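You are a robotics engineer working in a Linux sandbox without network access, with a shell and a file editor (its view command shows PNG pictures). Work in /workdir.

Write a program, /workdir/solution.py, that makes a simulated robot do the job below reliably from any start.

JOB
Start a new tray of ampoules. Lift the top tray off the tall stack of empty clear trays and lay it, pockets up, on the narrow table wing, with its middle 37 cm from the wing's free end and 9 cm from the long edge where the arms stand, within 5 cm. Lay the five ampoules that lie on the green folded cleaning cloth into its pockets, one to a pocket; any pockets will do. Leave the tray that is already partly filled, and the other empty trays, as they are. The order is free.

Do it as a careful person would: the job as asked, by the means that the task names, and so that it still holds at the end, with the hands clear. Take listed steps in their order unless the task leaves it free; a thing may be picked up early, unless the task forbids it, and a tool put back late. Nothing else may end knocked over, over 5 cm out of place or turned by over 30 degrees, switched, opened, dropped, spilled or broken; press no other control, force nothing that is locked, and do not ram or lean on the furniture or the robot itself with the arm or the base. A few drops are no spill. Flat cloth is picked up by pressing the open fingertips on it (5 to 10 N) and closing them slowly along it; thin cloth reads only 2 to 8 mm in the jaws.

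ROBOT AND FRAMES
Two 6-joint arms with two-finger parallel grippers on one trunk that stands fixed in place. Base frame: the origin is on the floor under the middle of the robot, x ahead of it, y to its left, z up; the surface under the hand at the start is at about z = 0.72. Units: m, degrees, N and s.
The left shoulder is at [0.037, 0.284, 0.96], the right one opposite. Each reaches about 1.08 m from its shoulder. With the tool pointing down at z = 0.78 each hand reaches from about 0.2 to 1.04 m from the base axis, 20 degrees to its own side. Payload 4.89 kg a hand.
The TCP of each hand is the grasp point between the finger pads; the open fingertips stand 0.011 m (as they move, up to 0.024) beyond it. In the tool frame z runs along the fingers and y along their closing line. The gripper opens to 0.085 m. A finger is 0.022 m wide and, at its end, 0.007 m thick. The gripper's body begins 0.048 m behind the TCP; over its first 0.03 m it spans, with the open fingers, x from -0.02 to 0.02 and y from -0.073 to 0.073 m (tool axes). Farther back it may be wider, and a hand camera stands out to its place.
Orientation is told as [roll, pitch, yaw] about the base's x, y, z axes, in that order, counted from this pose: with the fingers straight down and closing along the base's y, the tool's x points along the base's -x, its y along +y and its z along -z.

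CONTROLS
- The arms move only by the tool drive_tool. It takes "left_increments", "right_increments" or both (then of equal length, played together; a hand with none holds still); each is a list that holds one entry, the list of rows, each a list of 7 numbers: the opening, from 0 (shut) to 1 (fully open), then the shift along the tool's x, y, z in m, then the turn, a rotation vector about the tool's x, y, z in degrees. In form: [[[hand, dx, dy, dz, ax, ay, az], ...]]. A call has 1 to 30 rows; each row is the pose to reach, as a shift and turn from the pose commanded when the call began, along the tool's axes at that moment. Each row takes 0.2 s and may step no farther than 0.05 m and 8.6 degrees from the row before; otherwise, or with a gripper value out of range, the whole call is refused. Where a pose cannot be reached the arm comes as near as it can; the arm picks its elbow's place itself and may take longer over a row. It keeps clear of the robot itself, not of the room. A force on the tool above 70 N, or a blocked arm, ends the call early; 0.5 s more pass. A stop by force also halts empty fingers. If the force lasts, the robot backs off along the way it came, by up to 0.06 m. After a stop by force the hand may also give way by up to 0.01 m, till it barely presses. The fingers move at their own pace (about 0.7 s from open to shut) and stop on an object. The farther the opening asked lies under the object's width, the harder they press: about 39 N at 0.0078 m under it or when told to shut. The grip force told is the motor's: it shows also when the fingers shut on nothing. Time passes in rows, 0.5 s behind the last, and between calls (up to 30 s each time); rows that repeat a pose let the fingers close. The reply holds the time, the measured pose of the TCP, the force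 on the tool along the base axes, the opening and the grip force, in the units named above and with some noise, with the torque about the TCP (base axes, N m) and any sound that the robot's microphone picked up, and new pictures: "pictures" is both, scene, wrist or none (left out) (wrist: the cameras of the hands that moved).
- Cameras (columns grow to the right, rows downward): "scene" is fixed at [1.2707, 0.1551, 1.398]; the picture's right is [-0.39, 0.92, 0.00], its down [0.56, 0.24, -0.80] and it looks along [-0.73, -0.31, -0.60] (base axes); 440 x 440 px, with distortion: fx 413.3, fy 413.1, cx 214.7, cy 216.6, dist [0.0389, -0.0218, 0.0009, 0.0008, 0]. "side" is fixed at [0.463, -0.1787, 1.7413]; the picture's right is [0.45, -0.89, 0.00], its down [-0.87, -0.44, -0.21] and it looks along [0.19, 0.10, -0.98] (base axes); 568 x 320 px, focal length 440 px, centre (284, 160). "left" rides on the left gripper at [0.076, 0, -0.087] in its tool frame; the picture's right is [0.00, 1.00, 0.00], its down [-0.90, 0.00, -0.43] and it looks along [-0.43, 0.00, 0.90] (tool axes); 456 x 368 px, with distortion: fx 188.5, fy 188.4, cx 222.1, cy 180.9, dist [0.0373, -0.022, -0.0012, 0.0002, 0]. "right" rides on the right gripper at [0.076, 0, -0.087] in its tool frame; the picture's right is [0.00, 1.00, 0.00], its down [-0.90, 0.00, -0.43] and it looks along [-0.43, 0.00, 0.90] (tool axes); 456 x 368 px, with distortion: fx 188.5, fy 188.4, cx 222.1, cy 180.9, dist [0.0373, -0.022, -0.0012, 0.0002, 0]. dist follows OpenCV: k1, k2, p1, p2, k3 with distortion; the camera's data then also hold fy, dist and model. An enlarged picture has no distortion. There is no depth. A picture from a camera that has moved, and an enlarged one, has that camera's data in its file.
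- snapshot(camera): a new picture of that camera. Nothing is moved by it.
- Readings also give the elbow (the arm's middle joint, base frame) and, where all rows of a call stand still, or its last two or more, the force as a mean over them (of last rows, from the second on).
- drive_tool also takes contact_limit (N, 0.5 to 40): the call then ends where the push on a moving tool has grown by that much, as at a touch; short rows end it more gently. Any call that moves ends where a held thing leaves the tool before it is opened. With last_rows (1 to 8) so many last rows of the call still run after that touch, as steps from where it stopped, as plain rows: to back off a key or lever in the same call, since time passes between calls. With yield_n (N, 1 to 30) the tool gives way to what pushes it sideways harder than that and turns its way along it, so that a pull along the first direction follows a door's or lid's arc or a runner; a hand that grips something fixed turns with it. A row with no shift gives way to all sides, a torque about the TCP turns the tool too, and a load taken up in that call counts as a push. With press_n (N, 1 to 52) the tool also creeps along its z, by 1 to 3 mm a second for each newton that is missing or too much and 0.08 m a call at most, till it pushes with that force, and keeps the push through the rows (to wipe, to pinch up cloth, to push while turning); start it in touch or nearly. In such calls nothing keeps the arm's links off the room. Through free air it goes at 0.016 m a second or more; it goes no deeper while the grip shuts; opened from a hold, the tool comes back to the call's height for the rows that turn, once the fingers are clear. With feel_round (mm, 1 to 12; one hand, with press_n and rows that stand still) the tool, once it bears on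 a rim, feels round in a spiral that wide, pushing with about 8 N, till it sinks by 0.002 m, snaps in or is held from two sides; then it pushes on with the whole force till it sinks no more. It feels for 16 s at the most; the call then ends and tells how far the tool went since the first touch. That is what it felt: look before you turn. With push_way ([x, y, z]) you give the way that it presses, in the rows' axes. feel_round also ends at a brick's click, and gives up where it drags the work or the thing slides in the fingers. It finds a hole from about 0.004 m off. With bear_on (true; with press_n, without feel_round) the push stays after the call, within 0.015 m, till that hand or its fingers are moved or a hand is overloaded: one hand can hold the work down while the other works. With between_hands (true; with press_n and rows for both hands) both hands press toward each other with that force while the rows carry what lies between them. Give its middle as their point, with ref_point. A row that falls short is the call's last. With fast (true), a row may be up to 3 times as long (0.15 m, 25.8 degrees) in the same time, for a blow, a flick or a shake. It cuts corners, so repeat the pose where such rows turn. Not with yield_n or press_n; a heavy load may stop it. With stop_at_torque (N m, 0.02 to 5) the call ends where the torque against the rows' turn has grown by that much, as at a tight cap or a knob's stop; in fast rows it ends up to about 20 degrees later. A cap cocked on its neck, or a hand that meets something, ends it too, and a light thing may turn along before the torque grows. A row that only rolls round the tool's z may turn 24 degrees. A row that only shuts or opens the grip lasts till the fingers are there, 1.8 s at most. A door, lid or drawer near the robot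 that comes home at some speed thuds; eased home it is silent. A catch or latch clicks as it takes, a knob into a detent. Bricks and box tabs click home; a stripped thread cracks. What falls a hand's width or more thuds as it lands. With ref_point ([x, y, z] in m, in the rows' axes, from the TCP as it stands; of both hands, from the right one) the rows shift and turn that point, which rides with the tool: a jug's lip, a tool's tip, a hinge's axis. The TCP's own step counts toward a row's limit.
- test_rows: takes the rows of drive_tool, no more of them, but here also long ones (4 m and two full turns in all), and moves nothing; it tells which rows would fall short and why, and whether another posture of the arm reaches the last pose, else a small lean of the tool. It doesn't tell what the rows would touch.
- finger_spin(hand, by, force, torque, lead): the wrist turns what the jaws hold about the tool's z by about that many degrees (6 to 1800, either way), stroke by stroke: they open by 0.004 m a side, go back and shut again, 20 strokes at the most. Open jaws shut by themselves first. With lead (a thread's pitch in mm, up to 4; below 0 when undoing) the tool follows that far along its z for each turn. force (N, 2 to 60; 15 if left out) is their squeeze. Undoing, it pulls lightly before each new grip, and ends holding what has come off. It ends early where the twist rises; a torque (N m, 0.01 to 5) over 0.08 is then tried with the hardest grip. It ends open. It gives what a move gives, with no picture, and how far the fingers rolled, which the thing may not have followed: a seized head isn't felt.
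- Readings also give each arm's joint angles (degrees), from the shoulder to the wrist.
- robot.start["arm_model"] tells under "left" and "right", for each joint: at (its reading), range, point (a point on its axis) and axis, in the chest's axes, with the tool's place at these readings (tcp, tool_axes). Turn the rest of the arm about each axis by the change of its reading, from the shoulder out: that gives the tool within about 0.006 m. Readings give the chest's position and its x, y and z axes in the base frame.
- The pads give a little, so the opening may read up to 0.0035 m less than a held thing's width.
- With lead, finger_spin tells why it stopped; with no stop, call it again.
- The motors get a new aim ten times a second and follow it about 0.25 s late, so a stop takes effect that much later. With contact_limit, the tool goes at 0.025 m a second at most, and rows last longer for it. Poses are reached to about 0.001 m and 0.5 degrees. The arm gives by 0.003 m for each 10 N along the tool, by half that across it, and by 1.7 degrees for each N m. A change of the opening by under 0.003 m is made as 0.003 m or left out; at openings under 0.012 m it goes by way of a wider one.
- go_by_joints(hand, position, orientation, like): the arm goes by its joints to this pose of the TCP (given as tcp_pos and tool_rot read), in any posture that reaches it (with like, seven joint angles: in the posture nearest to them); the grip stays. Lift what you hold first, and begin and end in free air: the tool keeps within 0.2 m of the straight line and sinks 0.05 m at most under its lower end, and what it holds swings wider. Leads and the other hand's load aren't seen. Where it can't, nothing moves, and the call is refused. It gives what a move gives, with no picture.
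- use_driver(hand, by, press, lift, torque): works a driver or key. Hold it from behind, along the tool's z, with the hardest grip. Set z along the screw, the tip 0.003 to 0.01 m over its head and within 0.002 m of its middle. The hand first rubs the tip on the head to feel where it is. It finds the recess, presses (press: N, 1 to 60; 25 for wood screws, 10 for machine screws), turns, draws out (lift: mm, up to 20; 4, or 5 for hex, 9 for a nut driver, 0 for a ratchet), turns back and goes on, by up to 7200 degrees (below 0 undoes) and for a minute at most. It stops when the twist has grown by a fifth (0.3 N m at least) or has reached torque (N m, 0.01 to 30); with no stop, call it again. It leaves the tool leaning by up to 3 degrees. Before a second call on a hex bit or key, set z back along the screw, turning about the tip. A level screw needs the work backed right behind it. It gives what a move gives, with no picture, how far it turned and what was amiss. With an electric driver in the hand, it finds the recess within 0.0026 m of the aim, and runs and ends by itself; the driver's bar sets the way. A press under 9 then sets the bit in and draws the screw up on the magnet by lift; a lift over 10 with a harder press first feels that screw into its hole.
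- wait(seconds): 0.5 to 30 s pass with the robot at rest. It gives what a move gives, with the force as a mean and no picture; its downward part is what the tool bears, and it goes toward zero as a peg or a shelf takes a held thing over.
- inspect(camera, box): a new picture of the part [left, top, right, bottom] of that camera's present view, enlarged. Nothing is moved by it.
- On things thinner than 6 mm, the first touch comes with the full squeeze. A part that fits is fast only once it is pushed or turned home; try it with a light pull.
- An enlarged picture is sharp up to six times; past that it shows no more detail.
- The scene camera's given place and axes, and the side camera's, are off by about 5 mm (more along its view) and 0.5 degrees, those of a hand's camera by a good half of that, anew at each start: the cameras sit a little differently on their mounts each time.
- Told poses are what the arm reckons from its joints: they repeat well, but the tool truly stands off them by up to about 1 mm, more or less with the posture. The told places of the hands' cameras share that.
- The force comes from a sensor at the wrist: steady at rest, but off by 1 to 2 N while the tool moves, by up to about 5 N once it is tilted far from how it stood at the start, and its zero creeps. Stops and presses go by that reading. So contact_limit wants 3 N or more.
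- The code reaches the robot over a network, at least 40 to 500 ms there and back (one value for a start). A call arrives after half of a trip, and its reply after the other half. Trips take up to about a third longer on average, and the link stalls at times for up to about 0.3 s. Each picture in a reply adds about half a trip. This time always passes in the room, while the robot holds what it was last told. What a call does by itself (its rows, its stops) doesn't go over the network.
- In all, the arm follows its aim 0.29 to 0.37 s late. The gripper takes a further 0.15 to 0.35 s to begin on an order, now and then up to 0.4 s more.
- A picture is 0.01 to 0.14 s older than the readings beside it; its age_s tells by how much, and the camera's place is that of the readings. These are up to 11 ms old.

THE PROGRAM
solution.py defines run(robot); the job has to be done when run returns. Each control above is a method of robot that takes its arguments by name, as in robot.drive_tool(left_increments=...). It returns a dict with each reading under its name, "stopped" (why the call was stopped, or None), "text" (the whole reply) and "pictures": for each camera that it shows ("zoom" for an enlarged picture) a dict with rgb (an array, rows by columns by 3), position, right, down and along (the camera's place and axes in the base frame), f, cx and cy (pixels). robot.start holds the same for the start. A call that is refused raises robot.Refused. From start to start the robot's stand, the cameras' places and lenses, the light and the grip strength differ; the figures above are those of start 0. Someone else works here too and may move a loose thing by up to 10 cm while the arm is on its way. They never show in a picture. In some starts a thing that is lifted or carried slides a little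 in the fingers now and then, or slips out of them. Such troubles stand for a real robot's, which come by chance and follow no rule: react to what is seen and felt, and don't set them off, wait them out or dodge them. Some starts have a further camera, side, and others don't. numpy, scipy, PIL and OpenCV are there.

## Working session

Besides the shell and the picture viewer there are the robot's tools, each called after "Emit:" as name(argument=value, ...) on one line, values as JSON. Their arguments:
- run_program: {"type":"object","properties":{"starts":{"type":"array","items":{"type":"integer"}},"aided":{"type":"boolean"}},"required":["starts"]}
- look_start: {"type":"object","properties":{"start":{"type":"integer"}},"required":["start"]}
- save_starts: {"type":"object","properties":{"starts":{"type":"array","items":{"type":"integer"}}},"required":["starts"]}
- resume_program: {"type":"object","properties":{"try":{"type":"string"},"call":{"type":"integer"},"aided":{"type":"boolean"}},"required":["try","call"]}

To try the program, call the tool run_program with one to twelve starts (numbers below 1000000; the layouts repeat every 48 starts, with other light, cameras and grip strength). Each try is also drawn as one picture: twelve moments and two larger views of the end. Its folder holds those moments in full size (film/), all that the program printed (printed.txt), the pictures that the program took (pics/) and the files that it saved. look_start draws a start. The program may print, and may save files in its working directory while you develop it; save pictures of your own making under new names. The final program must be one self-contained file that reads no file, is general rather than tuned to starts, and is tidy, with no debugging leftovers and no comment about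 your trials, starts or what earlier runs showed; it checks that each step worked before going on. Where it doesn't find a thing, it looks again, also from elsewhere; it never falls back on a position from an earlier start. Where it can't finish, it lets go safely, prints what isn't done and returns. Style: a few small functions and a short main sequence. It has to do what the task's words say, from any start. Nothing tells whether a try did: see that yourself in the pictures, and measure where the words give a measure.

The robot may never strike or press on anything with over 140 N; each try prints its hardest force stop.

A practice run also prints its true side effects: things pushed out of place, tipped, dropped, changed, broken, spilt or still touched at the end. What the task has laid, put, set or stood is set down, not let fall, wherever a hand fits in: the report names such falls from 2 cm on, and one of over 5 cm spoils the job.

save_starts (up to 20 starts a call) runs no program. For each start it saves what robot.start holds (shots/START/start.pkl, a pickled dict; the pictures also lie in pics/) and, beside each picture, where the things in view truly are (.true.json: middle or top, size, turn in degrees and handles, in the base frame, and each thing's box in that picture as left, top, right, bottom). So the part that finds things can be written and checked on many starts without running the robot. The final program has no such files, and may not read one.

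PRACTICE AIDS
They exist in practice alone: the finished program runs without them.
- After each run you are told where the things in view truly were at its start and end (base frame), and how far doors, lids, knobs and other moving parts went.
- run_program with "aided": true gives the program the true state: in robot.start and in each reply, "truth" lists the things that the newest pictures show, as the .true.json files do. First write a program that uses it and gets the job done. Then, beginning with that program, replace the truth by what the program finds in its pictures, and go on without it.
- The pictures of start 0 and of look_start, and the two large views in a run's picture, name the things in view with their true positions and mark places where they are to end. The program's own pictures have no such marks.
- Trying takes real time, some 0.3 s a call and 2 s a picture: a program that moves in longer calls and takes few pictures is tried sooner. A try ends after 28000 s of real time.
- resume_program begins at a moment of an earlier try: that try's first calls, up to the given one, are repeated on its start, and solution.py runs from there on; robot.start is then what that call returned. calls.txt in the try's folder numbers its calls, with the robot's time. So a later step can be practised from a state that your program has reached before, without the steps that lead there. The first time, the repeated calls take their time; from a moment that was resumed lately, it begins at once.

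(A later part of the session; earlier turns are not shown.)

```bash
cd /workdir; cat -n dev/sol.py | sed -n 341,700p; cat dev/hook.py; cat mk.sh
```

```text
   341	    def travel(self, pose, opening=None):
   342	        """Go there with an empty hand, passing above all that is on the wing."""
   343	        if pose is not self.home:
   344	            self.other.park()
   345	        self.move(*(p.at_height(max(p.pos[2], CLEAR)) for p in (self.aim, pose)), pose, opening=opening)
   346	
   347	    def park(self):
   348	        if self.aim.apart(self.home) > 20:
   349	            self.travel(self.home)
   350	
   351	    def lower(self, pose):
   352	        """Creep to the pose, and ease off where something is touched on the way."""
   353	        touched = self.move(pose, step=2, rest=0, contact_limit=3.5)
   354	        if touched:
   355	            self.move(self.aim.shifted(z=0.8))
   356	        return touched
   357	
   358	    def holds(self):
   359	        return self.width > self.opening + 2.5
   360	
   361	    def carry(self, *poses):
   362	        """Whether what the fingers hold is still there after a gentle move through the poses."""
   363	        for pose in poses:
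   364	            if self.move(pose, step=12):
   365	                self.read(self.robot.wait(seconds=1))
   366	                if self.holds():
   367	                    self.move(pose, step=12)
   368	            if not self.holds():
   369	                return False
   370	        return True
   371	
   372	    def picture(self, target, half_x, half_y):
   373	        """An enlarged view of a rectangle round the target, from where the hand is."""
   374	        whole = self.robot.start["pictures"][self.side]
   375	        corners = (self.pose @ self.mount).local(target.place([(i * half_x, j * half_y, 0) for i in (-1, 1) for j in (-1, 1)]))
   376	        pixels = [whole["cx"], whole["cy"]] + whole["f"] * corners[:, :2] / np.maximum(corners[:, 2:], 1)
   377	        size = np.array(whole["rgb"].shape[1::-1])
   378	        box = [*np.clip(pixels.min(0), 0, size - 40), *np.clip(pixels.max(0), 40, size)]
   379	        picture = self.robot.inspect(camera=self.side, box=[int(v) for v in box])["pictures"]["zoom"]
   380	        return View(picture, told_camera(picture) @ self.told_mount.inverse() @ self.mount)
   381	
   382	    def look(self, target, eye, half_x, half_y, yaw=0):
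   383	        """The same, from an eye point in the target's frame and with the fingers out of the way."""
   384	        hand = target.turned(z=yaw)
   385	        self.travel(Pose(target.place(eye) - hand.R @ self.mount.pos, hand.R), opening=85)
   386	        return self.picture(target, half_x, half_y)
   387	
   388	    def calibrate(self, bare):
   389	        """Find how the camera really sits, from its own open fingertips seen against bare wood."""
   390	        for y in (0, 60, -60):
   391	            self.travel(bare.shifted(-50, y, 90), opening=85)
   392	            view = self.picture(self.pose.shifted(z=-5), 28, 64)
   393	            fingers, agreement = fit([view], finger_outline, self.pose, [4, 4, 4, 0.4, 0.4, 0.4], 14)
   394	            if agreement > 0.85:
   395	                self.mount = fingers.inverse() @ view.camera
   396	                return
   397	        raise Unfinished(f"the {self.side} camera does not show its fingers clearly")
   398	
   399	    def let_go(self):
   400	        """Set down whatever is held and move clear."""
   401	        if self.holds():
   402	            self.lower(self.aim.at_height(TABLE + 20))
   403	            self.move(opening=min(85, self.width + 10), rest=2)
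   404	        self.park()
   405	
   406	
   407	def told_camera(picture):
   408	    return Pose(1000 * np.array(picture["position"]), np.array([picture[k] for k in ("right", "down", "along")]).T)
   409	
   410	
   411	def steps_between(a, b, step):
   412	    """Poses from a to b; turning by way of roll, pitch and yaw never winds the wrist past its rear."""
   413	    start, end = (Rotation.from_matrix(p.R).as_euler("xyz", degrees=True) for p in (a, b))
   414	    n = int(np.ceil(max(np.linalg.norm(b.pos - a.pos) / step, np.abs(end - start).sum() / min(8, step / 3)) - 0.01))
   415	    return [Pose(a.pos + t * (b.pos - a.pos), Rotation.from_euler("xyz", start + t * (end - start), degrees=True).as_matrix())
   416	            for t in np.linspace(0, 1, n + 1)[1:]]
   417	
   418	
   419	def as_row(change):
   420	    to_tool = np.array([-1, 1, -1])
   421	    return [*(to_tool * change.pos / 1000).tolist(), *(to_tool * Rotation.from_matrix(change.R).as_rotvec(degrees=True)).tolist()]
   422	
   423	
   424	# ---------------------------------------------------------------- finding things
   425	
   426	def find_wing(hand):
   427	    for x, y in ((620, 150), (520, 250), (700, 50), (480, 100)):
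   428	        corner = wing_corner(hand.look(level([x, y, TABLE]), (-76, 0, 490), 900, 900))
   429	        if corner is not None:
   430	            return corner
   431	    raise Unfinished("the wing's free end was not found")
   432	
   433	
   434	def overviews(hand, wing):
   435	    """Views of the whole wing, each from another place."""
   436	    for x, y in ((-50, -20), (-90, 60), (-70, -100)):
   437	        yield hand.look(wing.shifted(200, -320), (x, y, 420), 210, 330)
   438	
   439	
   440	def within(tray, point, margin):
   441	    return np.all(np.abs(tray.local(point)[:2]) < np.array([TRAY_WIDTH, TRAY_LENGTH]) / 2 + margin)
   442	
   443	
   444	def is_one_of(tray, others):
   445	    return any(tray.apart(other) < 15 and tray.pos[2] < other.pos[2] + 3.5 for other in others)
   446	
   447	
   448	def look_at_tray(hand, spot, others):
   449	    """The tray at or near the spot that is none of the others, and the views of it."""
   450	    spot = spot.levelled()
   451	    spot = spot.turned(z=180) if spot.R[0, 0] < 0 else spot
   452	    views = [hand.look(spot, (x, 26, 172), 80, 110, yaw=-90) for x in (-55, 30)]
   453	    trays = [tray for tray in measure_trays(views, spot.pos, 160, stack_outline) if not is_one_of(tray, others)]
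   454	    return min(trays, key=spot.apart, default=None), views
   455	
   456	
   457	def find_stack(hand, wing):
   458	    """The top tray of the tall stack, and the trays that lie on the wing by themselves."""
   459	    for view in overviews(hand, wing):
   460	        spot = patch_pose(view, wing, bluest, 40)
   461	        top = None if spot is None else look_at_tray(hand, spot.shifted(z=15), [])[0]
   462	        if top is not None and top.pos[2] > TABLE + 25:
   463	            flat = spot_trays([view], wing.place([200, -320, 0]), 350, [TABLE + 9])
   464	            return top, [tray.shifted(z=10) for tray in flat if tray.apart(top) > 40]
   465	    raise Unfinished("the tall stack was not found")
   466	
   467	
   468	def find_tray(hand, wing, spot, others):
   469	    """The new tray, sought at the spot first and then all over the wing."""
   470	    tray, views = look_at_tray(hand, spot, others)
   471	    wide = overviews(hand, wing)
   472	    while tray is None:
   473	        view = next(wide, None)
   474	        if view is None:
   475	            raise Unfinished("the new tray was not found again")
   476	        for place in sorted(spot_trays([view], wing.place([200, -320, 0]), 350, [TABLE + 9, TABLE + 25]), key=spot.apart):
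   477	            if tray is None and all(place.apart(other) > 20 for other in others):
   478	                tray, views = look_at_tray(hand, place, others)
   479	    return tray if necks_ahead(views, tray) else tray.turned(z=180)
   480	
   481	
   482	def look_closely(hand, spot, half_x, half_y):
   483	    return [hand.look(spot, eye, half_x, half_y) for eye in ((-10, 20, 150), (-70, -20, 150))]
   484	
   485	
   486	def places_to_seek(hand, wing, cloth):
   487	    """Where loose ampoules may be: on the cloth, or else anywhere on the wing."""
   488	    yield cloth
   489	    yield from (wing.shifted(x, y) for x in (110, 280) for y in (-130, -310, -490))
   490	
   491	
   492	def find_ampoule(hand, wing, cloth, trays):
   493	    """The nearest ampoule to the new tray (the first of the trays) that lies in no tray."""
   494	    def loose(ampoule):
   495	        x, y, _ = wing.local(ampoule.pos)
   496	        return 0 < x < 400 and -620 < y < 0 and not any(within(tray, ampoule.pos, 0) for tray in trays)
   497	
   498	    for place in places_to_seek(hand, wing, cloth):
   499	        place = level(place.pos).at_height(TABLE + 20)
   500	        view = hand.look(place, (-45, 0, 250), 130, 140)
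   501	        for spot in sorted(filter(loose, spot_ampoules([view], place.pos, 190, [TABLE + 10, TABLE + 28])), key=trays[0].apart):
   502	            spot = level(spot.pos).at_height(TABLE + 20)
   503	            found = list(filter(loose, measure_ampoules(look_closely(hand, spot, 45, 45), spot.pos, 65)))
   504	            if found:
   505	                return min(found, key=spot.apart)
   506	    raise Unfinished("no more loose ampoules were found")
   507	
   508	
   509	def find_cloth(hand, wing):
   510	    for view in overviews(hand, wing):
   511	        cloth = patch_pose(view, wing, green, 20)
   512	        if cloth is not None:
   513	            return cloth
   514	    raise Unfinished("the green cloth was not found")
   515	
   516	
   517	# ---------------------------------------------------------------- moving things
   518	
   519	def move_tray(hand, tray, goal):
   520	    """Take the tray by its rim and lay it on the goal; returns where it is likely to be now."""
   521	    side = -90 if tray.R[0, 0] > 0 else 90
   522	    grip = Pose(np.array([0, 0, 15.0]), turn(z=side))
   523	    hand.travel(tray @ grip.shifted(z=25), opening=72)
   524	    hand.lower(tray @ grip)
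   525	    if hand.pose.local((tray @ grip).pos)[2] > -2:
   526	        hand.move(opening=54, rest=2)
   527	    lifted = tray.shifted(z=12) @ grip
   528	    over = goal.at_height(max(tray.pos[2] + 12, TABLE + 30)) @ grip
   529	    lifted = lifted.at_height(over.pos[2])
   530	    if hand.holds() and hand.carry(tray.shifted(z=12) @ grip, lifted, over, goal.shifted(z=TRAY_HEIGHT + 14) @ grip):
   531	        hand.lower(goal.shifted(z=TRAY_HEIGHT - 3) @ grip)
   532	    spot = hand.pose @ grip.inverse()
   533	    hand.move(opening=70, rest=2)
   534	    hand.move(hand.aim.shifted(z=25), step=12)
   535	    return spot.at_height(TABLE + 20)
   536	
   537	
   538	def lies_at(tray, goal, margin):
   539	    return tray.apart(goal) < margin and tray.R[2, 2] > 0.997 and tray.R[:, 0] @ goal.R[:, 0] > 0.7 and tray.pos[2] < TABLE + 11
   540	
   541	
   542	def lay_tray(hand, wing, tray, goal, others):
   543	    for _ in range(6):
   544	        if lies_at(tray, goal, 20):
   545	            return tray
   546	        if tray.pos[2] > TABLE + 25:
   547	            others.append(tray.shifted(z=-TRAY_HEIGHT))
   548	        tray = find_tray(hand, wing, move_tray(hand, tray, goal), others)
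   549	    raise Unfinished("the new tray does not lie at its place")
   550	
   551	
   552	def is_seated(tray, ampoule):
   553	    x, y, z = tray.local(ampoule.pos)
   554	    _, slant, rise = ampoule.R[:, 0] @ tray.R
   555	    return abs(x) < 4 and np.abs(POCKETS - y).min() < 3 and z < 1.8 and abs(rise) < 0.075 and abs(slant) < 0.1
   556	
   557	
   558	def free_pocket(tray, ampoules):
   559	    """The first pocket with room for the fingers on both sides, or else the roomiest."""
   560	    taken = [tray.local(ampoule.pos)[1] for ampoule in ampoules]
   561	    return max(POCKETS, key=lambda y: min([22, *np.abs(np.subtract(taken, y))]))
   562	
   563	
   564	def pose_in_hand(hand, expected):
   565	    """How the ampoule sits in the fingers; it may have slid since it was taken."""
   566	    view = hand.picture(hand.pose @ expected, 40, 22)
   567	    guesses = [hand.pose @ expected.shifted(x).turned(y=pitch) for x in (0, -5, 5) for pitch in (0, -15, 15)]
   568	    ampoule, agreement = best_fit([view], ampoule_outline, guesses, [5, 0.5, 0.5, 0.1, 3, 1], 3)
   569	    return hand.pose.inverse() @ ampoule if agreement > 0.5 else expected
   570	
   571	
   572	def move_ampoule(hand, ampoule, tray, pocket):
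   573	    """Take the ampoule by its body and lay it in the pocket, or back where it was if the tray has gone."""
   574	    grip = ampoule.shifted(-10).levelled().shifted(z=21)
   575	    hand.travel(grip.shifted(z=22), opening=23)
   576	    hand.lower(grip)
   577	    if hand.pose.pos[2] < grip.pos[2] + 3:
   578	        hand.move(opening=4, rest=2)
   579	    taken, held = hand.aim, hand.pose.inverse() @ ampoule
   580	    height = TABLE + 58
   581	    seat = Pose(np.array([0.6, pocket, 4.2]), np.eye(3))
   582	    if hand.holds() and hand.carry(taken.at_height(height), (tray @ seat @ held.inverse()).at_height(height)):
   583	        held = pose_in_hand(hand, held)
   584	        tray, agreement = fit([hand.picture(tray, 45, 85)], tray_outline, tray, [10, 10, 1, 0.1, 0.1, 10], 8)
   585	        release = tray.levelled() @ seat @ held.inverse() if agreement > 0.65 else taken
   586	        if hand.carry(release.at_height(height), release.shifted(z=7)):
   587	            hand.lower(release)
   588	    hand.move(opening=16, rest=2)
   589	    hand.move(hand.aim.shifted(z=15), step=12)
   590	
   591	
   592	def look_into_tray(hand, tray):
   593	    """The tray as it lies now and the ampoules on it; None for the tray if it is no longer there."""
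   594	    views = look_closely(hand, tray.levelled(), 50, 90)
   595	    tray, agreement = fit(views, tray_outline, tray, [10, 10, 1, 0.1, 0.1, 10], 8)
   596	    if agreement < 0.75:
   597	        return None, []
   598	    return tray, [ampoule for ampoule in measure_ampoules(views, tray.pos, 110) if within(tray, ampoule.pos, 3)]
   599	
   600	
   601	def fill_tray(left, right, wing, tray, goal, others):
   602	    cloth = find_cloth(left, wing)
   603	    for _ in range(3 * AMPOULES):
   604	        seen, ampoules = look_into_tray(left, tray)
   605	        if seen is None or not lies_at(seen, goal, 30):
   606	            tray = lay_tray(right, wing, find_tray(right, wing, tray, others), goal, others)
   607	            continue
   608	        tray, askew = seen, [ampoule for ampoule in ampoules if not is_seated(seen, ampoule)]
   609	        if len(ampoules) >= AMPOULES and not askew:
   610	            return
   611	        ampoule = askew[0] if askew else find_ampoule(left, wing, cloth, [tray, *others])
   612	        move_ampoule(left, ampoule, tray, free_pocket(tray, [a for a in ampoules if a is not ampoule]))
   613	    raise Unfinished("not all five ampoules lie in pockets")
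   614	
   615	
   616	def run(robot):
   617	    left, right = Hand(robot, "left"), Hand(robot, "right")
   618	    left.other, right.other = right, left
   619	    try:
   620	        wing = find_wing(left)
   621	        goal = wing.shifted(FROM_LONG_EDGE, -FROM_FREE_END)
   622	        left.calibrate(goal)
   623	        right.calibrate(goal)
   624	        top, others = find_stack(right, wing)
   625	        tray = lay_tray(right, wing, top, goal, others)
   626	        fill_tray(left, right, wing, tray, goal, others)
   627	        print("Done: the new tray lies at its place with five ampoules in its pockets.")
   628	    except (Unfinished, robot.Refused) as why:
   629	        print("Not done:", why)
   630	    left.let_go()
   631	    right.let_go()


# ======== development logging ========
import pickle as _pk, functools as _ft, time as _tm
_LOG, _VIEWS, _ST = [], [], {}
def _f(v):
    if isinstance(v, Pose):
        return '<%.1f %.1f %.1f|%.1f %.1f %.1f>' % (*v.pos, *Rotation.from_matrix(v.R).as_euler('xyz', degrees=True))
    if isinstance(v, View): return 'V%d' % v.n
    if isinstance(v, Hand): return v.side
    if isinstance(v, (list, tuple)): return '[' + ', '.join(map(_f, v)) + ']'
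    if isinstance(v, (float, np.floating)): return '%.2f' % v
    if isinstance(v, np.ndarray): return str(np.round(v, 1))
    if callable(v): return v.__name__
    return str(v)
def _say(s):
    _LOG.append('%6.1f #%d %s' % (_ST.get('t', 0), _ST.get('n', 0), s))
def _trace(name, args=False):
    fn = globals()[name]
    @_ft.wraps(fn)
    def w(*a, **k):
        if args: _say(name + ' ' + _f(a))
        r = fn(*a, **k); _say(name + ' -> ' + _f(r)); return r
    globals()[name] = w
for _n in ('find_wing', 'find_stack', 'look_at_tray', 'find_tray', 'find_cloth', 'find_ampoule', 'look_into_tray', 'measure_ampoules', 'measure_trays', 'best_fit', 'necks_ahead'): _trace(_n)
for _n in ('move_tray', 'move_ampoule', 'pose_in_hand'): _trace(_n, True)
_vi = View.__init__
def _vinit(self, p, cam):
    _vi(self, p, cam); self.n = len(_VIEWS)
    _VIEWS.append((dict(rgb=cv2.imencode('.png', p['rgb'])[1], f=p['f'], cx=p['cx'], cy=p['cy']), tuple(cam), _ST.get('truth')))
    _say('V%d' % self.n)
View.__init__ = _vinit
class _Spy:
    def __init__(s, r): s.r, s.start, s.Refused = r, r.start, r.Refused
    def __getattr__(s, name):
        def call(**k):
            out = getattr(s.r, name)(**k)
            _ST['n'] = _ST.get('n', 0) + 1; _ST['t'] = out.get('time_s', _ST.get('t', 0)); _ST['truth'] = out.get('truth')
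            if name == 'drive_tool':
                side = 'left' if 'left_increments' in k else 'right'; rows = k[side + '_increments'][0]
                _say('  %s %d rows open %.0f -> %s %s w %.1f gf %s F %s %s %s' % (side[0], len(rows), rows[-1][0] * 85, np.round(np.array(out[side + '_tcp_pos']) * 1000, 1), out[side + '_tool_rot'], out[side + '_width'] * 1000,
                     out[side + '_gripper_force'], out[side + '_contact_force'], 'lim' if 'contact_limit' in k else '', ('STOP ' + str(out['stopped'])) if out['stopped'] else '') + ''.join(' SOUND ' + l for l in out['text'].split('\n') if 'sound' in l.lower() or 'short' in l.lower()))
            return out
        return call
_run = run
def run(robot):
    try:
        _run(_Spy(robot))
    finally:
        open('log.txt', 'w').write('\n'.join(_LOG) + '\n'); _pk.dump(_VIEWS, open('views.pkl', 'wb'))
        print('t', _ST.get('t'), 'trays', sum('move_tray [' in l for l in _LOG), 'amps', sum('move_ampoule [' in l for l in _LOG))
cat /workdir/dev/sol.py /workdir/dev/hook.py > /workdir/solution.py
```

```bash
cd /workdir; cp dev/sol.py dev/sol_v1.py; sed -i 's/np.array(\[0.6, pocket, 4.2\])/np.array([1.1, pocket, 4.2])/' dev/sol.py; sh mk.sh; cat runs/015_start0/log.txt | sed -n 1,75p | cut -c1-220
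```

```text
   2.6 #1   r 9 rows open 85 -> [ 449.8 -449.5 1080. ] [0.0, 0.0, 0.0] w 85.2 gf 0.1 F [0.0, -0.5, 0.1]  
   4.5 #2   l 5 rows open 85 -> [ 619.7  150.6 1123.4] [0.0, 0.0, 0.0] w 85.2 gf 0.0 F [0.4, 0.2, -0.8]  
   4.5 #3 V0
   4.5 #3 find_wing -> <504.0 196.0 720.0|0.0 0.0 0.0>
   8.3 #4   l 13 rows open 85 -> [ 543.9 -173.9  810.4] [0.0, 0.0, 0.0] w 85.2 gf 0.1 F [-0.5, 0.5, -0.6]  
   8.3 #5 V1
  13.4 #6   l 19 rows open 85 -> [ 449.9  450.1 1079.9] [-0.1, 0.0, 0.0] w 85.2 gf 0.1 F [-0.3, 0.0, -0.4]  
  16.5 #7   r 11 rows open 85 -> [ 543.8 -173.5  809.7] [-0.1, 0.0, 0.0] w 85.2 gf 0.0 F [0.1, -0.2, -0.6]  
  16.5 #8 V2
  19.6 #9   r 9 rows open 85 -> [ 729.4 -143.3 1053.4] [0.0, 0.0, 0.0] w 85.2 gf 0.1 F [-0.1, 0.0, 0.5]  
  19.6 #10 V3
  23.5 #11   r 13 rows open 85 -> [ 744.1 -230.5  860.2] [0.0, -0.1, -88.6] w 85.2 gf 0.0 F [-0.5, -0.3, 0.2]  
  23.5 #12 V4
  25.6 #13   r 4 rows open 85 -> [ 828.8 -228.1  859.9] [-0.1, -0.1, -88.6] w 85.2 gf 0.1 F [-0.5, -0.5, 0.1]  
  25.6 #14 V5
  25.6 #14 best_fit -> [<805.8 -179.9 774.2|-0.3 -3.1 1.8>, 0.98]
  25.6 #14 best_fit -> [<635.6 -290.4 726.0|0.3 -2.3 -87.9>, 0.52]
  25.6 #14 best_fit -> [<667.3 -250.7 721.1|-2.5 -2.6 4.6>, 0.69]
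  25.6 #14 best_fit -> [<632.0 -209.0 730.2|3.5 -3.6 89.4>, 0.45]
  25.6 #14 measure_trays -> [<805.8 -179.9 774.2|-0.3 -3.1 1.8>]
  25.6 #14 look_at_tray -> [<805.8 -179.9 774.2|-0.3 -3.1 1.8>, [V4, V5]]
  25.6 #14 find_stack -> [<805.8 -179.9 774.2|-0.3 -3.1 1.8>, [<672.3 -249.2 739.0|0.0 0.0 2.0>, <738.0 -354.0 739.0|0.0 0.0 -90.0>]]
  25.6 #14 move_tray [right, <805.8 -179.9 774.2|-0.3 -3.1 1.8>, <594.0 -174.0 720.0|0.0 0.0 0.0>]
  29.6 #15   r 3 rows open 72 -> [ 803.9 -179.8  813.8] [3.1, -0.3, -88.1] w 72.4 gf 0.1 F [0.1, -0.7, 0.4]  
  33.1 #16   r 13 rows open 72 -> [ 805.2 -179.7  789.4] [3.1, -0.2, -88.1] w 72.4 gf 0.0 F [-0.3, -0.5, -0.2] lim 
  34.7 #17   r 2 rows open 54 -> [ 805.2 -179.8  789.5] [3.1, -0.2, -88.1] w 60.0 gf 22.3 F [0.0, -0.3, -0.1]  
  36.1 #18   r 2 rows open 54 -> [ 804.6 -180.1  801. ] [3.1, -0.2, -88.1] w 60.0 gf 22.6 F [0.0, 0.0, -0.6]  
  37.2 #19   r 1 rows open 54 -> [ 804.5 -180.1  801.1] [3.1, -0.2, -88.1] w 60.0 gf 22.7 F [-0.1, -0.2, -0.6]  
  41.9 #20   r 19 rows open 54 -> [ 594.  -174.   801.1] [-0.1, -0.1, -90.0] w 60.0 gf 23.0 F [0.4, -0.3, -0.1]  
  43.8 #21   r 5 rows open 54 -> [ 594.1 -174.2  756.1] [-0.1, -0.1, -90.0] w 60.0 gf 22.7 F [0.2, -0.2, 0.0]  
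  46.5 #22   r 9 rows open 54 -> [ 594.4 -174.2  742.7] [-0.1, -0.2, -90.0] w 60.0 gf 23.3 F [0.9, -0.6, 0.5] lim STOP stopped in row 9 (right hand): the force on the tool changed by as much as was asked; the commanded p
  47.8 #23   r 2 rows open 54 -> [ 594.3 -174.1  743.5] [-0.1, 0.0, -90.0] w 60.0 gf 22.9 F [0.9, -0.7, -0.5]  
  49.5 #24   r 2 rows open 70 -> [ 594.3 -174.   743.5] [-0.1, -0.1, -90.0] w 70.0 gf 0.1 F [0.8, -0.4, -0.5]  
  51.2 #25   r 4 rows open 70 -> [ 594.1 -174.2  768. ] [-0.1, -0.1, -90.0] w 70.0 gf 0.1 F [-0.2, 0.0, 0.2]  
  51.2 #25 move_tray -> <594.3 -174.1 740.0|-0.0 0.1 -0.0>
  52.9 #26   r 4 rows open 85 -> [ 539.3 -222.7  824.8] [0.2, 0.1, -90.0] w 85.2 gf 0.1 F [0.6, 0.6, -0.3]  
  52.9 #27 V6
  55.0 #28   r 4 rows open 85 -> [ 624.2 -222.8  824.9] [0.1, 0.1, -90.0] w 85.2 gf 0.0 F [-0.9, 0.0, -0.1]  
  55.0 #29 V7
  55.0 #29 best_fit -> [<594.4 -174.3 726.7|-0.4 0.4 -0.2>, 1.00]
  55.0 #29 best_fit -> [<676.2 -265.6 726.0|1.0 1.5 3.9>, 0.57]
  55.0 #29 best_fit -> [<632.3 -217.6 722.0|3.0 -2.5 -88.7>, 0.67]
  55.0 #29 measure_trays -> [<594.4 -174.3 726.7|-0.4 0.4 -0.2>]
  55.0 #29 look_at_tray -> [<594.4 -174.3 726.7|-0.4 0.4 -0.2>, [V6, V7]]
  55.0 #29 necks_ahead -> True
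  55.0 #29 find_tray -> <594.4 -174.3 726.7|-0.4 0.4 -0.2>
  60.5 #30   r 13 rows open 85 -> [ 449.1 -450.4 1078. ] [0.5, -0.2, -0.1] w 85.2 gf 0.0 F [0.3, 0.1, -0.4]  
  65.1 #31   l 18 rows open 85 -> [ 722.9 -126.4 1047.8] [-0.1, -0.2, 0.0] w 85.2 gf 0.0 F [-0.2, 0.4, -0.7]   SOUND left hand out of reach, approached as far as the arm can: row 17 (row 17: joint 3 at its end (1 is at t
  65.1 #32 V8
  65.1 #32 find_cloth -> <632.2 56.4 740.0|0.0 0.0 72.4>
  68.2 #33   l 9 rows open 85 -> [ 662.8 -154.3  784.5] [-0.1, -0.2, 0.0] w 85.2 gf 0.0 F [0.1, 0.3, 0.1]  
  68.2 #34 V9
  70.6 #35   l 5 rows open 85 -> [ 602.4 -194.2  784.8] [0.0, -0.2, 0.0] w 85.2 gf 0.0 F [-0.5, 0.2, -0.4]  
  70.6 #36 V10
  70.6 #36 best_fit -> [<672.6 -202.3 727.3|-0.1 -2.8 3.1>, 0.95]
  70.6 #36 best_fit -> [<675.1 -241.2 727.2|-0.1 -4.0 3.7>, 0.86]
  70.6 #36 best_fit -> [<672.0 -189.4 727.0|-0.1 -2.5 2.9>, 0.96]
  70.6 #36 best_fit -> [<675.8 -254.4 726.8|-0.1 -2.6 3.6>, 0.82]
  70.6 #36 best_fit -> [<672.2 -235.7 727.8|-0.1 -3.2 -15.5>, 0.61]
  70.6 #36 best_fit -> [<673.2 -215.2 727.4|-0.1 -3.0 3.3>, 0.92]
  70.6 #36 best_fit -> [<671.9 -189.4 727.2|-0.1 -2.4 2.9>, 0.96]
  70.6 #36 measure_ampoules -> [<672.6 -202.3 727.3|-0.1 -2.8 3.1>, <675.1 -241.2 727.2|-0.1 -4.0 3.7>, <672.0 -189.4 727.0|-0.1 -2.5 2.9>, <675.8 -254.4 726.8|-0.1 -2.6 3.6>, <672.2 -235.7 727.8|-0.1 -3.2 -15.5>, <673.2
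  70.6 #36 look_into_tray -> [<594.4 -173.8 726.3|-0.2 0.3 0.1>, []]
  75.3 #37   l 9 rows open 85 -> [665.7  57.1 897.9] [-0.1, -0.2, 0.0] w 85.2 gf 0.1 F [0.2, 0.1, -0.7]  
  75.3 #38 V11
  78.1 #39   l 5 rows open 85 -> [707.7   2.7 797.7] [0.0, -0.2, 0.0] w 85.2 gf 0.1 F [0.5, 0.5, -0.7]  
  78.1 #40 V12
  80.3 #41   l 5 rows open 85 -> [647.8 -37.7 798.5] [-0.1, -0.2, 0.0] w 85.2 gf 0.2 F [0.6, 0.3, -1.0]  
  80.3 #42 V13
  80.3 #42 best_fit -> [<636.6 -5.3 745.6|0.0 -0.1 -0.0>, 0.99]
  80.3 #42 measure_ampoules -> [<636.6 -5.3 745.6|0.0 -0.1 -0.0>]
  80.3 #42 find_ampoule -> <636.6 -5.3 745.6|0.0 -0.1 -0.0>
  80.3 #42 move_ampoule [left, <636.6 -5.3 745.6|0.0 -0.1 -0.0>, <594.4 -173.8 726.3|-0.2 0.3 0.1>, -58.50]
  82.9 #43   l 4 rows open 23 -> [627.   -4.5 788.7] [-0.1, -0.2, 0.0] w 23.6 gf 0.0 F [0.0, 0.1, 0.0]  
  86.0 #44   l 11 rows open 23 -> [627.1  -4.8 767.2] [0.0, -0.2, -0.1] w 23.6 gf 0.0 F [0.0, 0.3, -0.4] lim 
```

Emit:
run_program(starts=[1,2,3,4,5,7], aided=true)

```text
start 1: the program ran to its end; ended at 529 s after 274 calls; force stops 0; side effects: none; picture: runs/016_start1/film.png
truly, at the start (base frame, m): empty ampoule tray middle [0.906, -0.079, 0.771], turned -88.0 degrees; narrow table wing top [0.79, -0.03, 0.72], turned -90.0 degrees; ampoule middle [0.736, 0.095, 0.745], turned -90.0 degrees; empty ampoule tray top [0.906, -0.079, 0.768], turned -88.0 degrees; ampoule middle [0.736, 0.14, 0.745], turned -90.0 degrees; ampoule middle [0.736, 0.185, 0.745], turned -90.0 degrees; ampoule middle [0.736, 0.23, 0.745], turned -90.0 degrees; ampoule middle [0.796, 0.16, 0.745], turned -90.0 degrees; long carton flap middle [0.746, -0.378, 0.798], turned to 204.1 degrees (shut 0.0, open 170.0); ampoule middle [0.775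, -0.154, 0.726], turned -87.0 degrees; ampoule middle [0.774, -0.141, 0.726], turned -87.0 degrees; ampoule middle [0.773, -0.128, 0.726], turned -87.0 degrees; begun ampoule tray middle [0.774, -0.148, 0.723], turned -87.0 degrees; ampoule middle [0.773, -0.115, 0.726], turned -87.0 degrees; ampoule middle [0.772, -0.102, 0.726], turned -87.0 degrees; ampoule middle [0.771, -0.089, 0.726], turned -87.0 degrees
truly, at the end (base frame, m): empty ampoule tray middle [0.688, -0.083, 0.723], turned -85.0 degrees; narrow table wing top [0.79, -0.03, 0.72], turned -90.0 degrees; ampoule middle [0.694, -0.141, 0.726], turned -85.0 degrees; empty ampoule tray top [0.688, -0.083, 0.721], turned -85.0 degrees; ampoule middle [0.691, -0.116, 0.726], turned -85.0 degrees; ampoule middle [0.685, -0.064, 0.726], turned -85.0 degrees; ampoule middle [0.682, -0.038, 0.728], turned -74.0 degrees; ampoule middle [0.688, -0.09, 0.726], turned -85.0 degrees; short carton flap middle [0.613, -0.559, 0.824], turned to 3.9 degrees (shut 0.0, open 170.0); ampoule middle [0.658, -0.503, 0.773], turned 87.0 degrees; ampoule middle [0.647, -0.535, 0.769], turned -104.0 degrees; ampoule middle [0.653, -0.525, 0.769], turned 84.0 degrees; ampoule middle [0.682, -0.516, 0.769], turned -94.0 degrees; ampoule middle [0.681, -0.518, 0.78], turned -113.0 degrees; ampoule middle [0.671, -0.562, 0.778], turned -66.0 degrees; ampoule middle [0.67, -0.551, 0.775], turned -67.0 degrees
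truly, parts that move: long carton flap turns from 0 (shut) to 170 (open) degrees: 204.1 at the start, 204.1 to 204.1 on the way, 204.1 at the end; short carton flap turns from 0 (shut) to 170 (open) degrees: 3.9 at the start, 3.9 to 3.9 on the way, 3.9 at the end; carton side panel turns from 86 (shut) to 0 (open) degrees: 0.9 at the start, 0.9 to 0.9 on the way, 0.9 at the end; carton front panel turns from 86 (shut) to 0 (open) degrees: 0.9 at the start, 0.9 to 0.9 on the way, 0.9 at the end; carton end flap turns from 0 (shut) to 92 (open) degrees: 0 at the start, 0 to 0 on the way, 0 at the end; carton side panel turns from 86 (shut) to 0 (open) degrees: 0.9 at the start, 0.9 to 0.9 on the way, 0.9 at the end; carton side panel turns from 86 (shut) to 0 (open) degrees: 0.9 at the start, 0.9 to 0.9 on the way, 0.9 at the end
Not done: not all five ampoules lie in pockets
t 528.8 trays 1 amps 15

start 2: the program ran to its end; ended at 469 s after 278 calls; force stops 0; side effects: none; picture: runs/016_start2/film.png
truly, at the start (base frame, m): empty ampoule tray middle [0.806, -0.079, 0.771], turned -88.0 degrees; narrow table wing top [0.69, -0.03, 0.72], turned -90.0 degrees; ampoule middle [0.636, 0.095, 0.745], turned -90.0 degrees; empty ampoule tray top [0.806, -0.079, 0.768], turned -88.0 degrees; ampoule middle [0.636, 0.14, 0.745], turned -90.0 degrees; ampoule middle [0.636, 0.185, 0.745], turned -90.0 degrees; ampoule middle [0.636, 0.23, 0.745], turned -90.0 degrees; ampoule middle [0.696, 0.16, 0.745], turned -90.0 degrees; long carton flap middle [0.646, -0.378, 0.798], turned to 204.1 degrees (shut 0.0, open 170.0); empty ampoule tray middle [0.739, -0.252, 0.73], turned -179.0 degrees; empty ampoule tray middle [0.74, -0.252,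 0.723], turned -178.0 degrees; folded cleaning cloth middle [0.63, 0.16, 0.73], turned -90.0 degrees; ampoule middle [0.675, -0.154, 0.726], turned -87.0 degrees; ampoule middle [0.674, -0.141, 0.726], turned -87.0 degrees; begun ampoule tray middle [0.674, -0.148, 0.723], turned -87.0 degrees; ampoule middle [0.673, -0.128, 0.726], turned -87.0 degrees
truly, at the end (base frame, m): empty ampoule tray middle [0.594, -0.071, 0.723], turned -91.0 degrees; narrow table wing top [0.69, -0.03, 0.72], turned -90.0 degrees; ampoule middle [0.594, -0.129, 0.726], turned -91.0 degrees; empty ampoule tray top [0.594, -0.071, 0.721], turned -91.0 degrees; ampoule middle [0.592, -0.103, 0.728], turned -97.0 degrees; ampoule middle [0.636, 0.185, 0.745], turned -90.0 degrees; ampoule middle [0.636, 0.23, 0.745], turned -90.0 degrees; ampoule middle [0.696, 0.16, 0.745], turned -90.0 degrees; short carton flap middle [0.513, -0.559, 0.824], turned to 3.9 degrees (shut 0.0, open 170.0); ampoule middle [0.604, -0.467, 0.779], turned 79.0 degrees; ampoule middle [0.547, -0.535, 0.769], turned -104.0 degrees; ampoule middle [0.596, -0.524, 0.78], turned -21.0 degrees; ampoule middle [0.571, -0.562, 0.778], turned -66.0 degrees; ampoule middle [0.57, -0.551, 0.775], turned -67.0 degrees; ampoule middle [0.622, -0.478, 0.778], turned 106.0 degrees; ampoule middle [0.618, -0.47, 0.772], turned 101.0 degrees
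truly, parts that move: long carton flap turns from 0 (shut) to 170 (open) degrees: 204.1 at the start, 204.1 to 204.1 on the way, 204.1 at the end; short carton flap turns from 0 (shut) to 170 (open) degrees: 3.9 at the start, 3.9 to 3.9 on the way, 3.9 at the end; carton side panel turns from 86 (shut) to 0 (open) degrees: 0.9 at the start, 0.9 to 0.9 on the way, 0.9 at the end; carton front panel turns from 86 (shut) to 0 (open) degrees: 0.9 at the start, 0.9 to 0.9 on the way, 0.9 at the end; carton side panel turns from 86 (shut) to 0 (open) degrees: 0.9 at the start, 0.9 to 0.9 on the way, 0.9 at the end; carton end flap turns from 0 (shut) to 92 (open) degrees: 0 at the start, 0 to 0 on the way, 0 at the end; carton side panel turns from 86 (shut) to 0 (open) degrees: 0.9 at the start, 0.9 to 0.9 on the way, 0.9 at the end
Not done: not all five ampoules lie in pockets
t 469.0 trays 1 amps 15

start 3: the program ran to its end; ended at 433 s after 276 calls; force stops 0; side effects: none; picture: runs/016_start3/film.png
truly, at the start (base frame, m): empty ampoule tray middle [0.906, -0.129, 0.771], turned -88.0 degrees; narrow table wing top [0.79, -0.08, 0.72], turned -90.0 degrees; ampoule middle [0.736, 0.045, 0.745], turned -90.0 degrees; empty ampoule tray top [0.906, -0.129, 0.768], turned -88.0 degrees; ampoule middle [0.736, 0.09, 0.745], turned -90.0 degrees; ampoule middle [0.736, 0.135, 0.745], turned -90.0 degrees; ampoule middle [0.736, 0.18, 0.745], turned -90.0 degrees; ampoule middle [0.796, 0.11, 0.745], turned -90.0 degrees; long carton flap middle [0.746, -0.428, 0.798], turned to 204.1 degrees (shut 0.0, open 170.0); folded cleaning cloth middle [0.73, 0.11, 0.73], turned -90.0 degrees; ampoule middle [0.775, -0.204, 0.726], turned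 -87.0 degrees; ampoule middle [0.774, -0.191, 0.726], turned -87.0 degrees; ampoule middle [0.773, -0.178, 0.726], turned -87.0 degrees; begun ampoule tray middle [0.774, -0.198, 0.723], turned -87.0 degrees; ampoule middle [0.773, -0.165, 0.726], turned -87.0 degrees; ampoule middle [0.772, -0.152, 0.726], turned -87.0 degrees
truly, at the end (base frame, m): empty ampoule tray middle [0.693, -0.115, 0.723], turned -92.0 degrees; narrow table wing top [0.79, -0.08, 0.72], turned -90.0 degrees; ampoule middle [0.69, -0.173, 0.726], turned -93.0 degrees; empty ampoule tray top [0.693, -0.115, 0.721], turned -92.0 degrees; ampoule middle [0.691, -0.147, 0.726], turned 88.0 degrees; ampoule middle [0.692, -0.095, 0.728], turned -94.0 degrees; ampoule middle [0.736, 0.18, 0.745], turned -90.0 degrees; ampoule middle [0.692, -0.122, 0.726], turned -92.0 degrees; short carton flap middle [0.613, -0.609, 0.824], turned to 3.9 degrees (shut 0.0, open 170.0); ampoule middle [0.639, -0.54, 0.769], turned -29.0 degrees; ampoule middle [0.658, -0.532, 0.776], turned -54.0 degrees; ampoule middle [0.667, -0.5, 0.774], turned 80.0 degrees; ampoule middle [0.658, -0.553, 0.773], turned 87.0 degrees; ampoule middle [0.668, -0.535, 0.769], turned -53.0 degrees; ampoule middle [0.679, -0.493, 0.769], turned -90.0 degrees; ampoule middle [0.692, -0.508, 0.769], turned -86.0 degrees
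truly, parts that move: long carton flap turns from 0 (shut) to 170 (open) degrees: 204.1 at the start, 204.1 to 204.1 on the way, 204.1 at the end; short carton flap turns from 0 (shut) to 170 (open) degrees: 3.9 at the start, 3.9 to 3.9 on the way, 3.9 at the end; carton side panel turns from 86 (shut) to 0 (open) degrees: 0.9 at the start, 0.9 to 0.9 on the way, 0.9 at the end; carton front panel turns from 86 (shut) to 0 (open) degrees: 0.9 at the start, 0.9 to 0.9 on the way, 0.9 at the end; carton end flap turns from 0 (shut) to 92 (open) degrees: 0 at the start, 0 to 0 on the way, 0 at the end; carton end flap turns from 0 (shut) to 92 (open) degrees: 0 at the start, 0 to 0 on the way, 0 at the end; carton end flap turns from 0 (shut) to 92 (open) degrees: 0 at the start, 0 to 0 on the way, 0 at the end
Not done: not all five ampoules lie in pockets
t 432.7 trays 1 amps 15

start 4: the program ran to its end; ended at 125 s after 71 calls; force stops 0; side effects: tray tipped; tray was pushed out of place; picture: runs/016_start4/film.png
truly, at the start (base frame, m): empty ampoule tray middle [0.806, -0.129, 0.771], turned -88.0 degrees; narrow table wing top [0.69, -0.08, 0.72], turned -90.0 degrees; ampoule middle [0.636, 0.045, 0.745], turned -90.0 degrees; empty ampoule tray top [0.806, -0.129, 0.768], turned -88.0 degrees; ampoule middle [0.636, 0.09, 0.745], turned -90.0 degrees; ampoule middle [0.636, 0.135, 0.745], turned -90.0 degrees; ampoule middle [0.636, 0.18, 0.745], turned -90.0 degrees; ampoule middle [0.696, 0.11, 0.745], turned -90.0 degrees; long carton flap middle [0.646, -0.428, 0.798], turned to 204.1 degrees (shut 0.0, open 170.0); ampoule middle [0.679, -0.51, 0.779], turned -40.0 degrees; ampoule middle [0.694, -0.511, 0.781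], turned 138.0 degrees; ampoule middle [0.645, -0.526, 0.776], turned 96.0 degrees; ampoule middle [0.678, -0.523, 0.776], turned -42.0 degrees; ampoule middle [0.604, -0.517, 0.779], turned 79.0 degrees; empty ampoule tray middle [0.74, -0.302, 0.73], turned -179.0 degrees; ampoule middle [0.682, -0.534, 0.779], turned -25.0 degrees
truly, at the end (base frame, m): empty ampoule tray middle [0.747, -0.135, 0.723], turned -87.0 degrees; narrow table wing top [0.69, -0.08, 0.72], turned -90.0 degrees; ampoule middle [0.636, 0.045, 0.745], turned -90.0 degrees; empty ampoule tray top [0.747, -0.135, 0.721], turned -87.0 degrees; ampoule middle [0.636, 0.09, 0.745], turned -90.0 degrees; ampoule middle [0.636, 0.135, 0.745], turned -90.0 degrees; ampoule middle [0.636, 0.18, 0.745], turned -90.0 degrees; ampoule middle [0.696, 0.11, 0.745], turned -90.0 degrees; short carton flap middle [0.514, -0.609, 0.824], turned to 3.9 degrees (shut 0.0, open 170.0); ampoule middle [0.558, -0.532, 0.776], turned -54.0 degrees; ampoule middle [0.539, -0.54, 0.769], turned -29.0 degrees; ampoule middle [0.604, -0.517, 0.779], turned 79.0 degrees; long carton flap middle [0.646, -0.428, 0.798], turned to 204.1 degrees (shut 0.0, open 170.0); ampoule middle [0.568, -0.535, 0.769], turned -53.0 degrees; ampoule middle [0.558, -0.553, 0.773], turned 87.0 degrees; ampoule middle [0.553, -0.575, 0.769], turned 84.0 degrees
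truly, parts that move: long carton flap turns from 0 (shut) to 170 (open) degrees: 204.1 at the start, 204.1 to 204.1 on the way, 204.1 at the end; short carton flap turns from 0 (shut) to 170 (open) degrees: 3.9 at the start, 3.9 to 3.9 on the way, 3.9 at the end; carton end flap turns from 0 (shut) to 92 (open) degrees: 0 at the start, 0 to 0 on the way, 0 at the end; carton side panel turns from 86 (shut) to 0 (open) degrees: 0.9 at the start, 0.9 to 0.9 on the way, 0.9 at the end; carton front panel turns from 86 (shut) to 0 (open) degrees: 0.9 at the start, 0.9 to 0.9 on the way, 0.9 at the end
Not done: the new tray was not found again
t 124.7 trays 5 amps 0

start 5: the program ran to its end; ended at 64 s after 36 calls; force stops 0; side effects: none; picture: runs/016_start5/film.png
truly, at the start (base frame, m): empty ampoule tray middle [0.856, -0.129, 0.771], turned -88.0 degrees; narrow table wing top [0.74, -0.08, 0.72], turned -90.0 degrees; ampoule middle [0.686, 0.045, 0.745], turned -90.0 degrees; empty ampoule tray top [0.856, -0.129, 0.768], turned -88.0 degrees; ampoule middle [0.686, 0.09, 0.745], turned -90.0 degrees; ampoule middle [0.686, 0.135, 0.745], turned -90.0 degrees; ampoule middle [0.686, 0.18, 0.745], turned -90.0 degrees; ampoule middle [0.746, 0.11, 0.745], turned -90.0 degrees; ampoule middle [0.723, -0.178, 0.726], turned -87.0 degrees; ampoule middle [0.724, -0.191, 0.726], turned -87.0 degrees; ampoule middle [0.723, -0.165, 0.726], turned -87.0 degrees; ampoule middle [0.725, -0.204, 0.726], turned -87.0 degrees; ampoule middle [0.722, -0.152, 0.726], turned -87.0 degrees; ampoule middle [0.721, -0.139, 0.726], turned -87.0 degrees; begun ampoule tray middle [0.724, -0.198, 0.723], turned -87.0 degrees; long carton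 flap middle [0.696, -0.428, 0.798], turned to 204.1 degrees (shut 0.0, open 170.0)
truly, at the end (base frame, m): empty ampoule tray middle [0.787, -0.122, 0.726], turned -89.0 degrees; narrow table wing top [0.74, -0.08, 0.72], turned -90.0 degrees; ampoule middle [0.686, 0.045, 0.745], turned -90.0 degrees; empty ampoule tray top [0.788, -0.122, 0.724], turned -89.0 degrees; ampoule middle [0.686, 0.09, 0.745], turned -90.0 degrees; ampoule middle [0.686, 0.135, 0.745], turned -90.0 degrees; ampoule middle [0.686, 0.18, 0.745], turned -90.0 degrees; ampoule middle [0.746, 0.11, 0.745], turned -90.0 degrees; short carton flap middle [0.563, -0.609, 0.824], turned to 3.9 degrees (shut 0.0, open 170.0); ampoule middle [0.608, -0.532, 0.776], turned -54.0 degrees; ampoule middle [0.608, -0.553, 0.773], turned 87.0 degrees; ampoule middle [0.654, -0.517, 0.779], turned 79.0 degrees; long carton flap middle [0.696, -0.428, 0.798], turned to 204.1 degrees (shut 0.0, open 170.0); ampoule middle [0.631, -0.568, 0.78], turned -113.0 degrees; ampoule middle [0.646, -0.574, 0.78], turned -21.0 degrees; ampoule middle [0.668, -0.52, 0.772], turned 101.0 degrees
truly, parts that move: long carton flap turns from 0 (shut) to 170 (open) degrees: 204.1 at the start, 204.1 to 204.1 on the way, 204.1 at the end; short carton flap turns from 0 (shut) to 170 (open) degrees: 3.9 at the start, 3.9 to 3.9 on the way, 3.9 at the end; carton end flap turns from 0 (shut) to 92 (open) degrees: 0 at the start, 0 to 0 on the way, 0 at the end; carton side panel turns from 86 (shut) to 0 (open) degrees: 0.9 at the start, 0.9 to 0.9 on the way, 0.9 at the end
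Not done: the new tray was not found again
t 63.7 trays 1 amps 0

start 7: the program ran to its end; ended at 309 s after 164 calls; force stops 0; side effects: none; picture: runs/016_start7/film.png
truly, at the start (base frame, m): empty ampoule tray middle [0.906, -0.079, 0.771], turned -88.0 degrees; narrow table wing top [0.79, -0.03, 0.72], turned -90.0 degrees; ampoule middle [0.736, 0.095, 0.745], turned -90.0 degrees; empty ampoule tray top [0.906, -0.079, 0.768], turned -88.0 degrees; ampoule middle [0.736, 0.14, 0.745], turned -90.0 degrees; ampoule middle [0.736, 0.185, 0.745], turned -90.0 degrees; ampoule middle [0.736, 0.23, 0.745], turned -90.0 degrees; ampoule middle [0.796, 0.16, 0.745], turned -90.0 degrees; long carton flap middle [0.746, -0.378, 0.798], turned to 204.1 degrees (shut 0.0, open 170.0); folded cleaning cloth middle [0.73, 0.16, 0.73], turned -90.0 degrees; ampoule middle [0.775, -0.154, 0.726], turned -87.0 degrees; ampoule middle [0.774, -0.141, 0.726], turned -87.0 degrees; begun ampoule tray middle [0.774, -0.148, 0.723], turned -87.0 degrees; ampoule middle [0.773, -0.128, 0.726], turned -87.0 degrees; ampoule middle [0.773, -0.115, 0.726], turned -87.0 degrees; empty ampoule tray middle [0.839, -0.252, 0.73], turned -179.0 degrees
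truly, at the end (base frame, m): empty ampoule tray middle [0.686, -0.073, 0.723], turned -89.0 degrees; narrow table wing top [0.79, -0.03, 0.72], turned -90.0 degrees; ampoule middle [0.687, -0.132, 0.726], turned 91.0 degrees; empty ampoule tray top [0.686, -0.073, 0.721], turned -89.0 degrees; ampoule middle [0.686, -0.106, 0.726], turned -90.0 degrees; ampoule middle [0.688, -0.054, 0.728], turned -87.0 degrees; ampoule middle [0.685, -0.028, 0.726], turned -89.0 degrees; ampoule middle [0.687, -0.08, 0.726], turned -89.0 degrees; short carton flap middle [0.613, -0.559, 0.824], turned to 3.9 degrees (shut 0.0, open 170.0); ampoule middle [0.639, -0.49, 0.769], turned -29.0 degrees; ampoule middle [0.658, -0.482, 0.776], turned -54.0 degrees; ampoule middle [0.667, -0.45, 0.774], turned 80.0 degrees; ampoule middle [0.658, -0.503, 0.773], turned 87.0 degrees; ampoule middle [0.647, -0.535, 0.769], turned -104.0 degrees; ampoule middle [0.653, -0.525, 0.769], turned 84.0 degrees; ampoule middle [0.629, -0.59, 0.769], turned 121.0 degrees
truly, parts that move: long carton flap turns from 0 (shut) to 170 (open) degrees: 204.1 at the start, 204.1 to 204.1 on the way, 204.1 at the end; short carton flap turns from 0 (shut) to 170 (open) degrees: 3.9 at the start, 3.9 to 3.9 on the way, 3.9 at the end; carton side panel turns from 86 (shut) to 0 (open) degrees: 0.9 at the start, 0.9 to 0.9 on the way, 0.9 at the end; carton end flap turns from 0 (shut) to 92 (open) degrees: 0 at the start, 0 to 0 on the way, 0 at the end; carton front panel turns from 86 (shut) to 0 (open) degrees: 0.9 at the start, 0.9 to 0.9 on the way, 0.9 at the end; carton end flap turns from 0 (shut) to 92 (open) degrees: 0 at the start, 0 to 0 on the way, 0 at the end; carton end flap turns from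 0 (shut) to 92 (open) degrees: 0 at the start, 0 to 0 on the way, 0 at the end
Done: the new tray lies at its place with five ampoules in its pockets.
t 308.4 trays 1 amps 6
```

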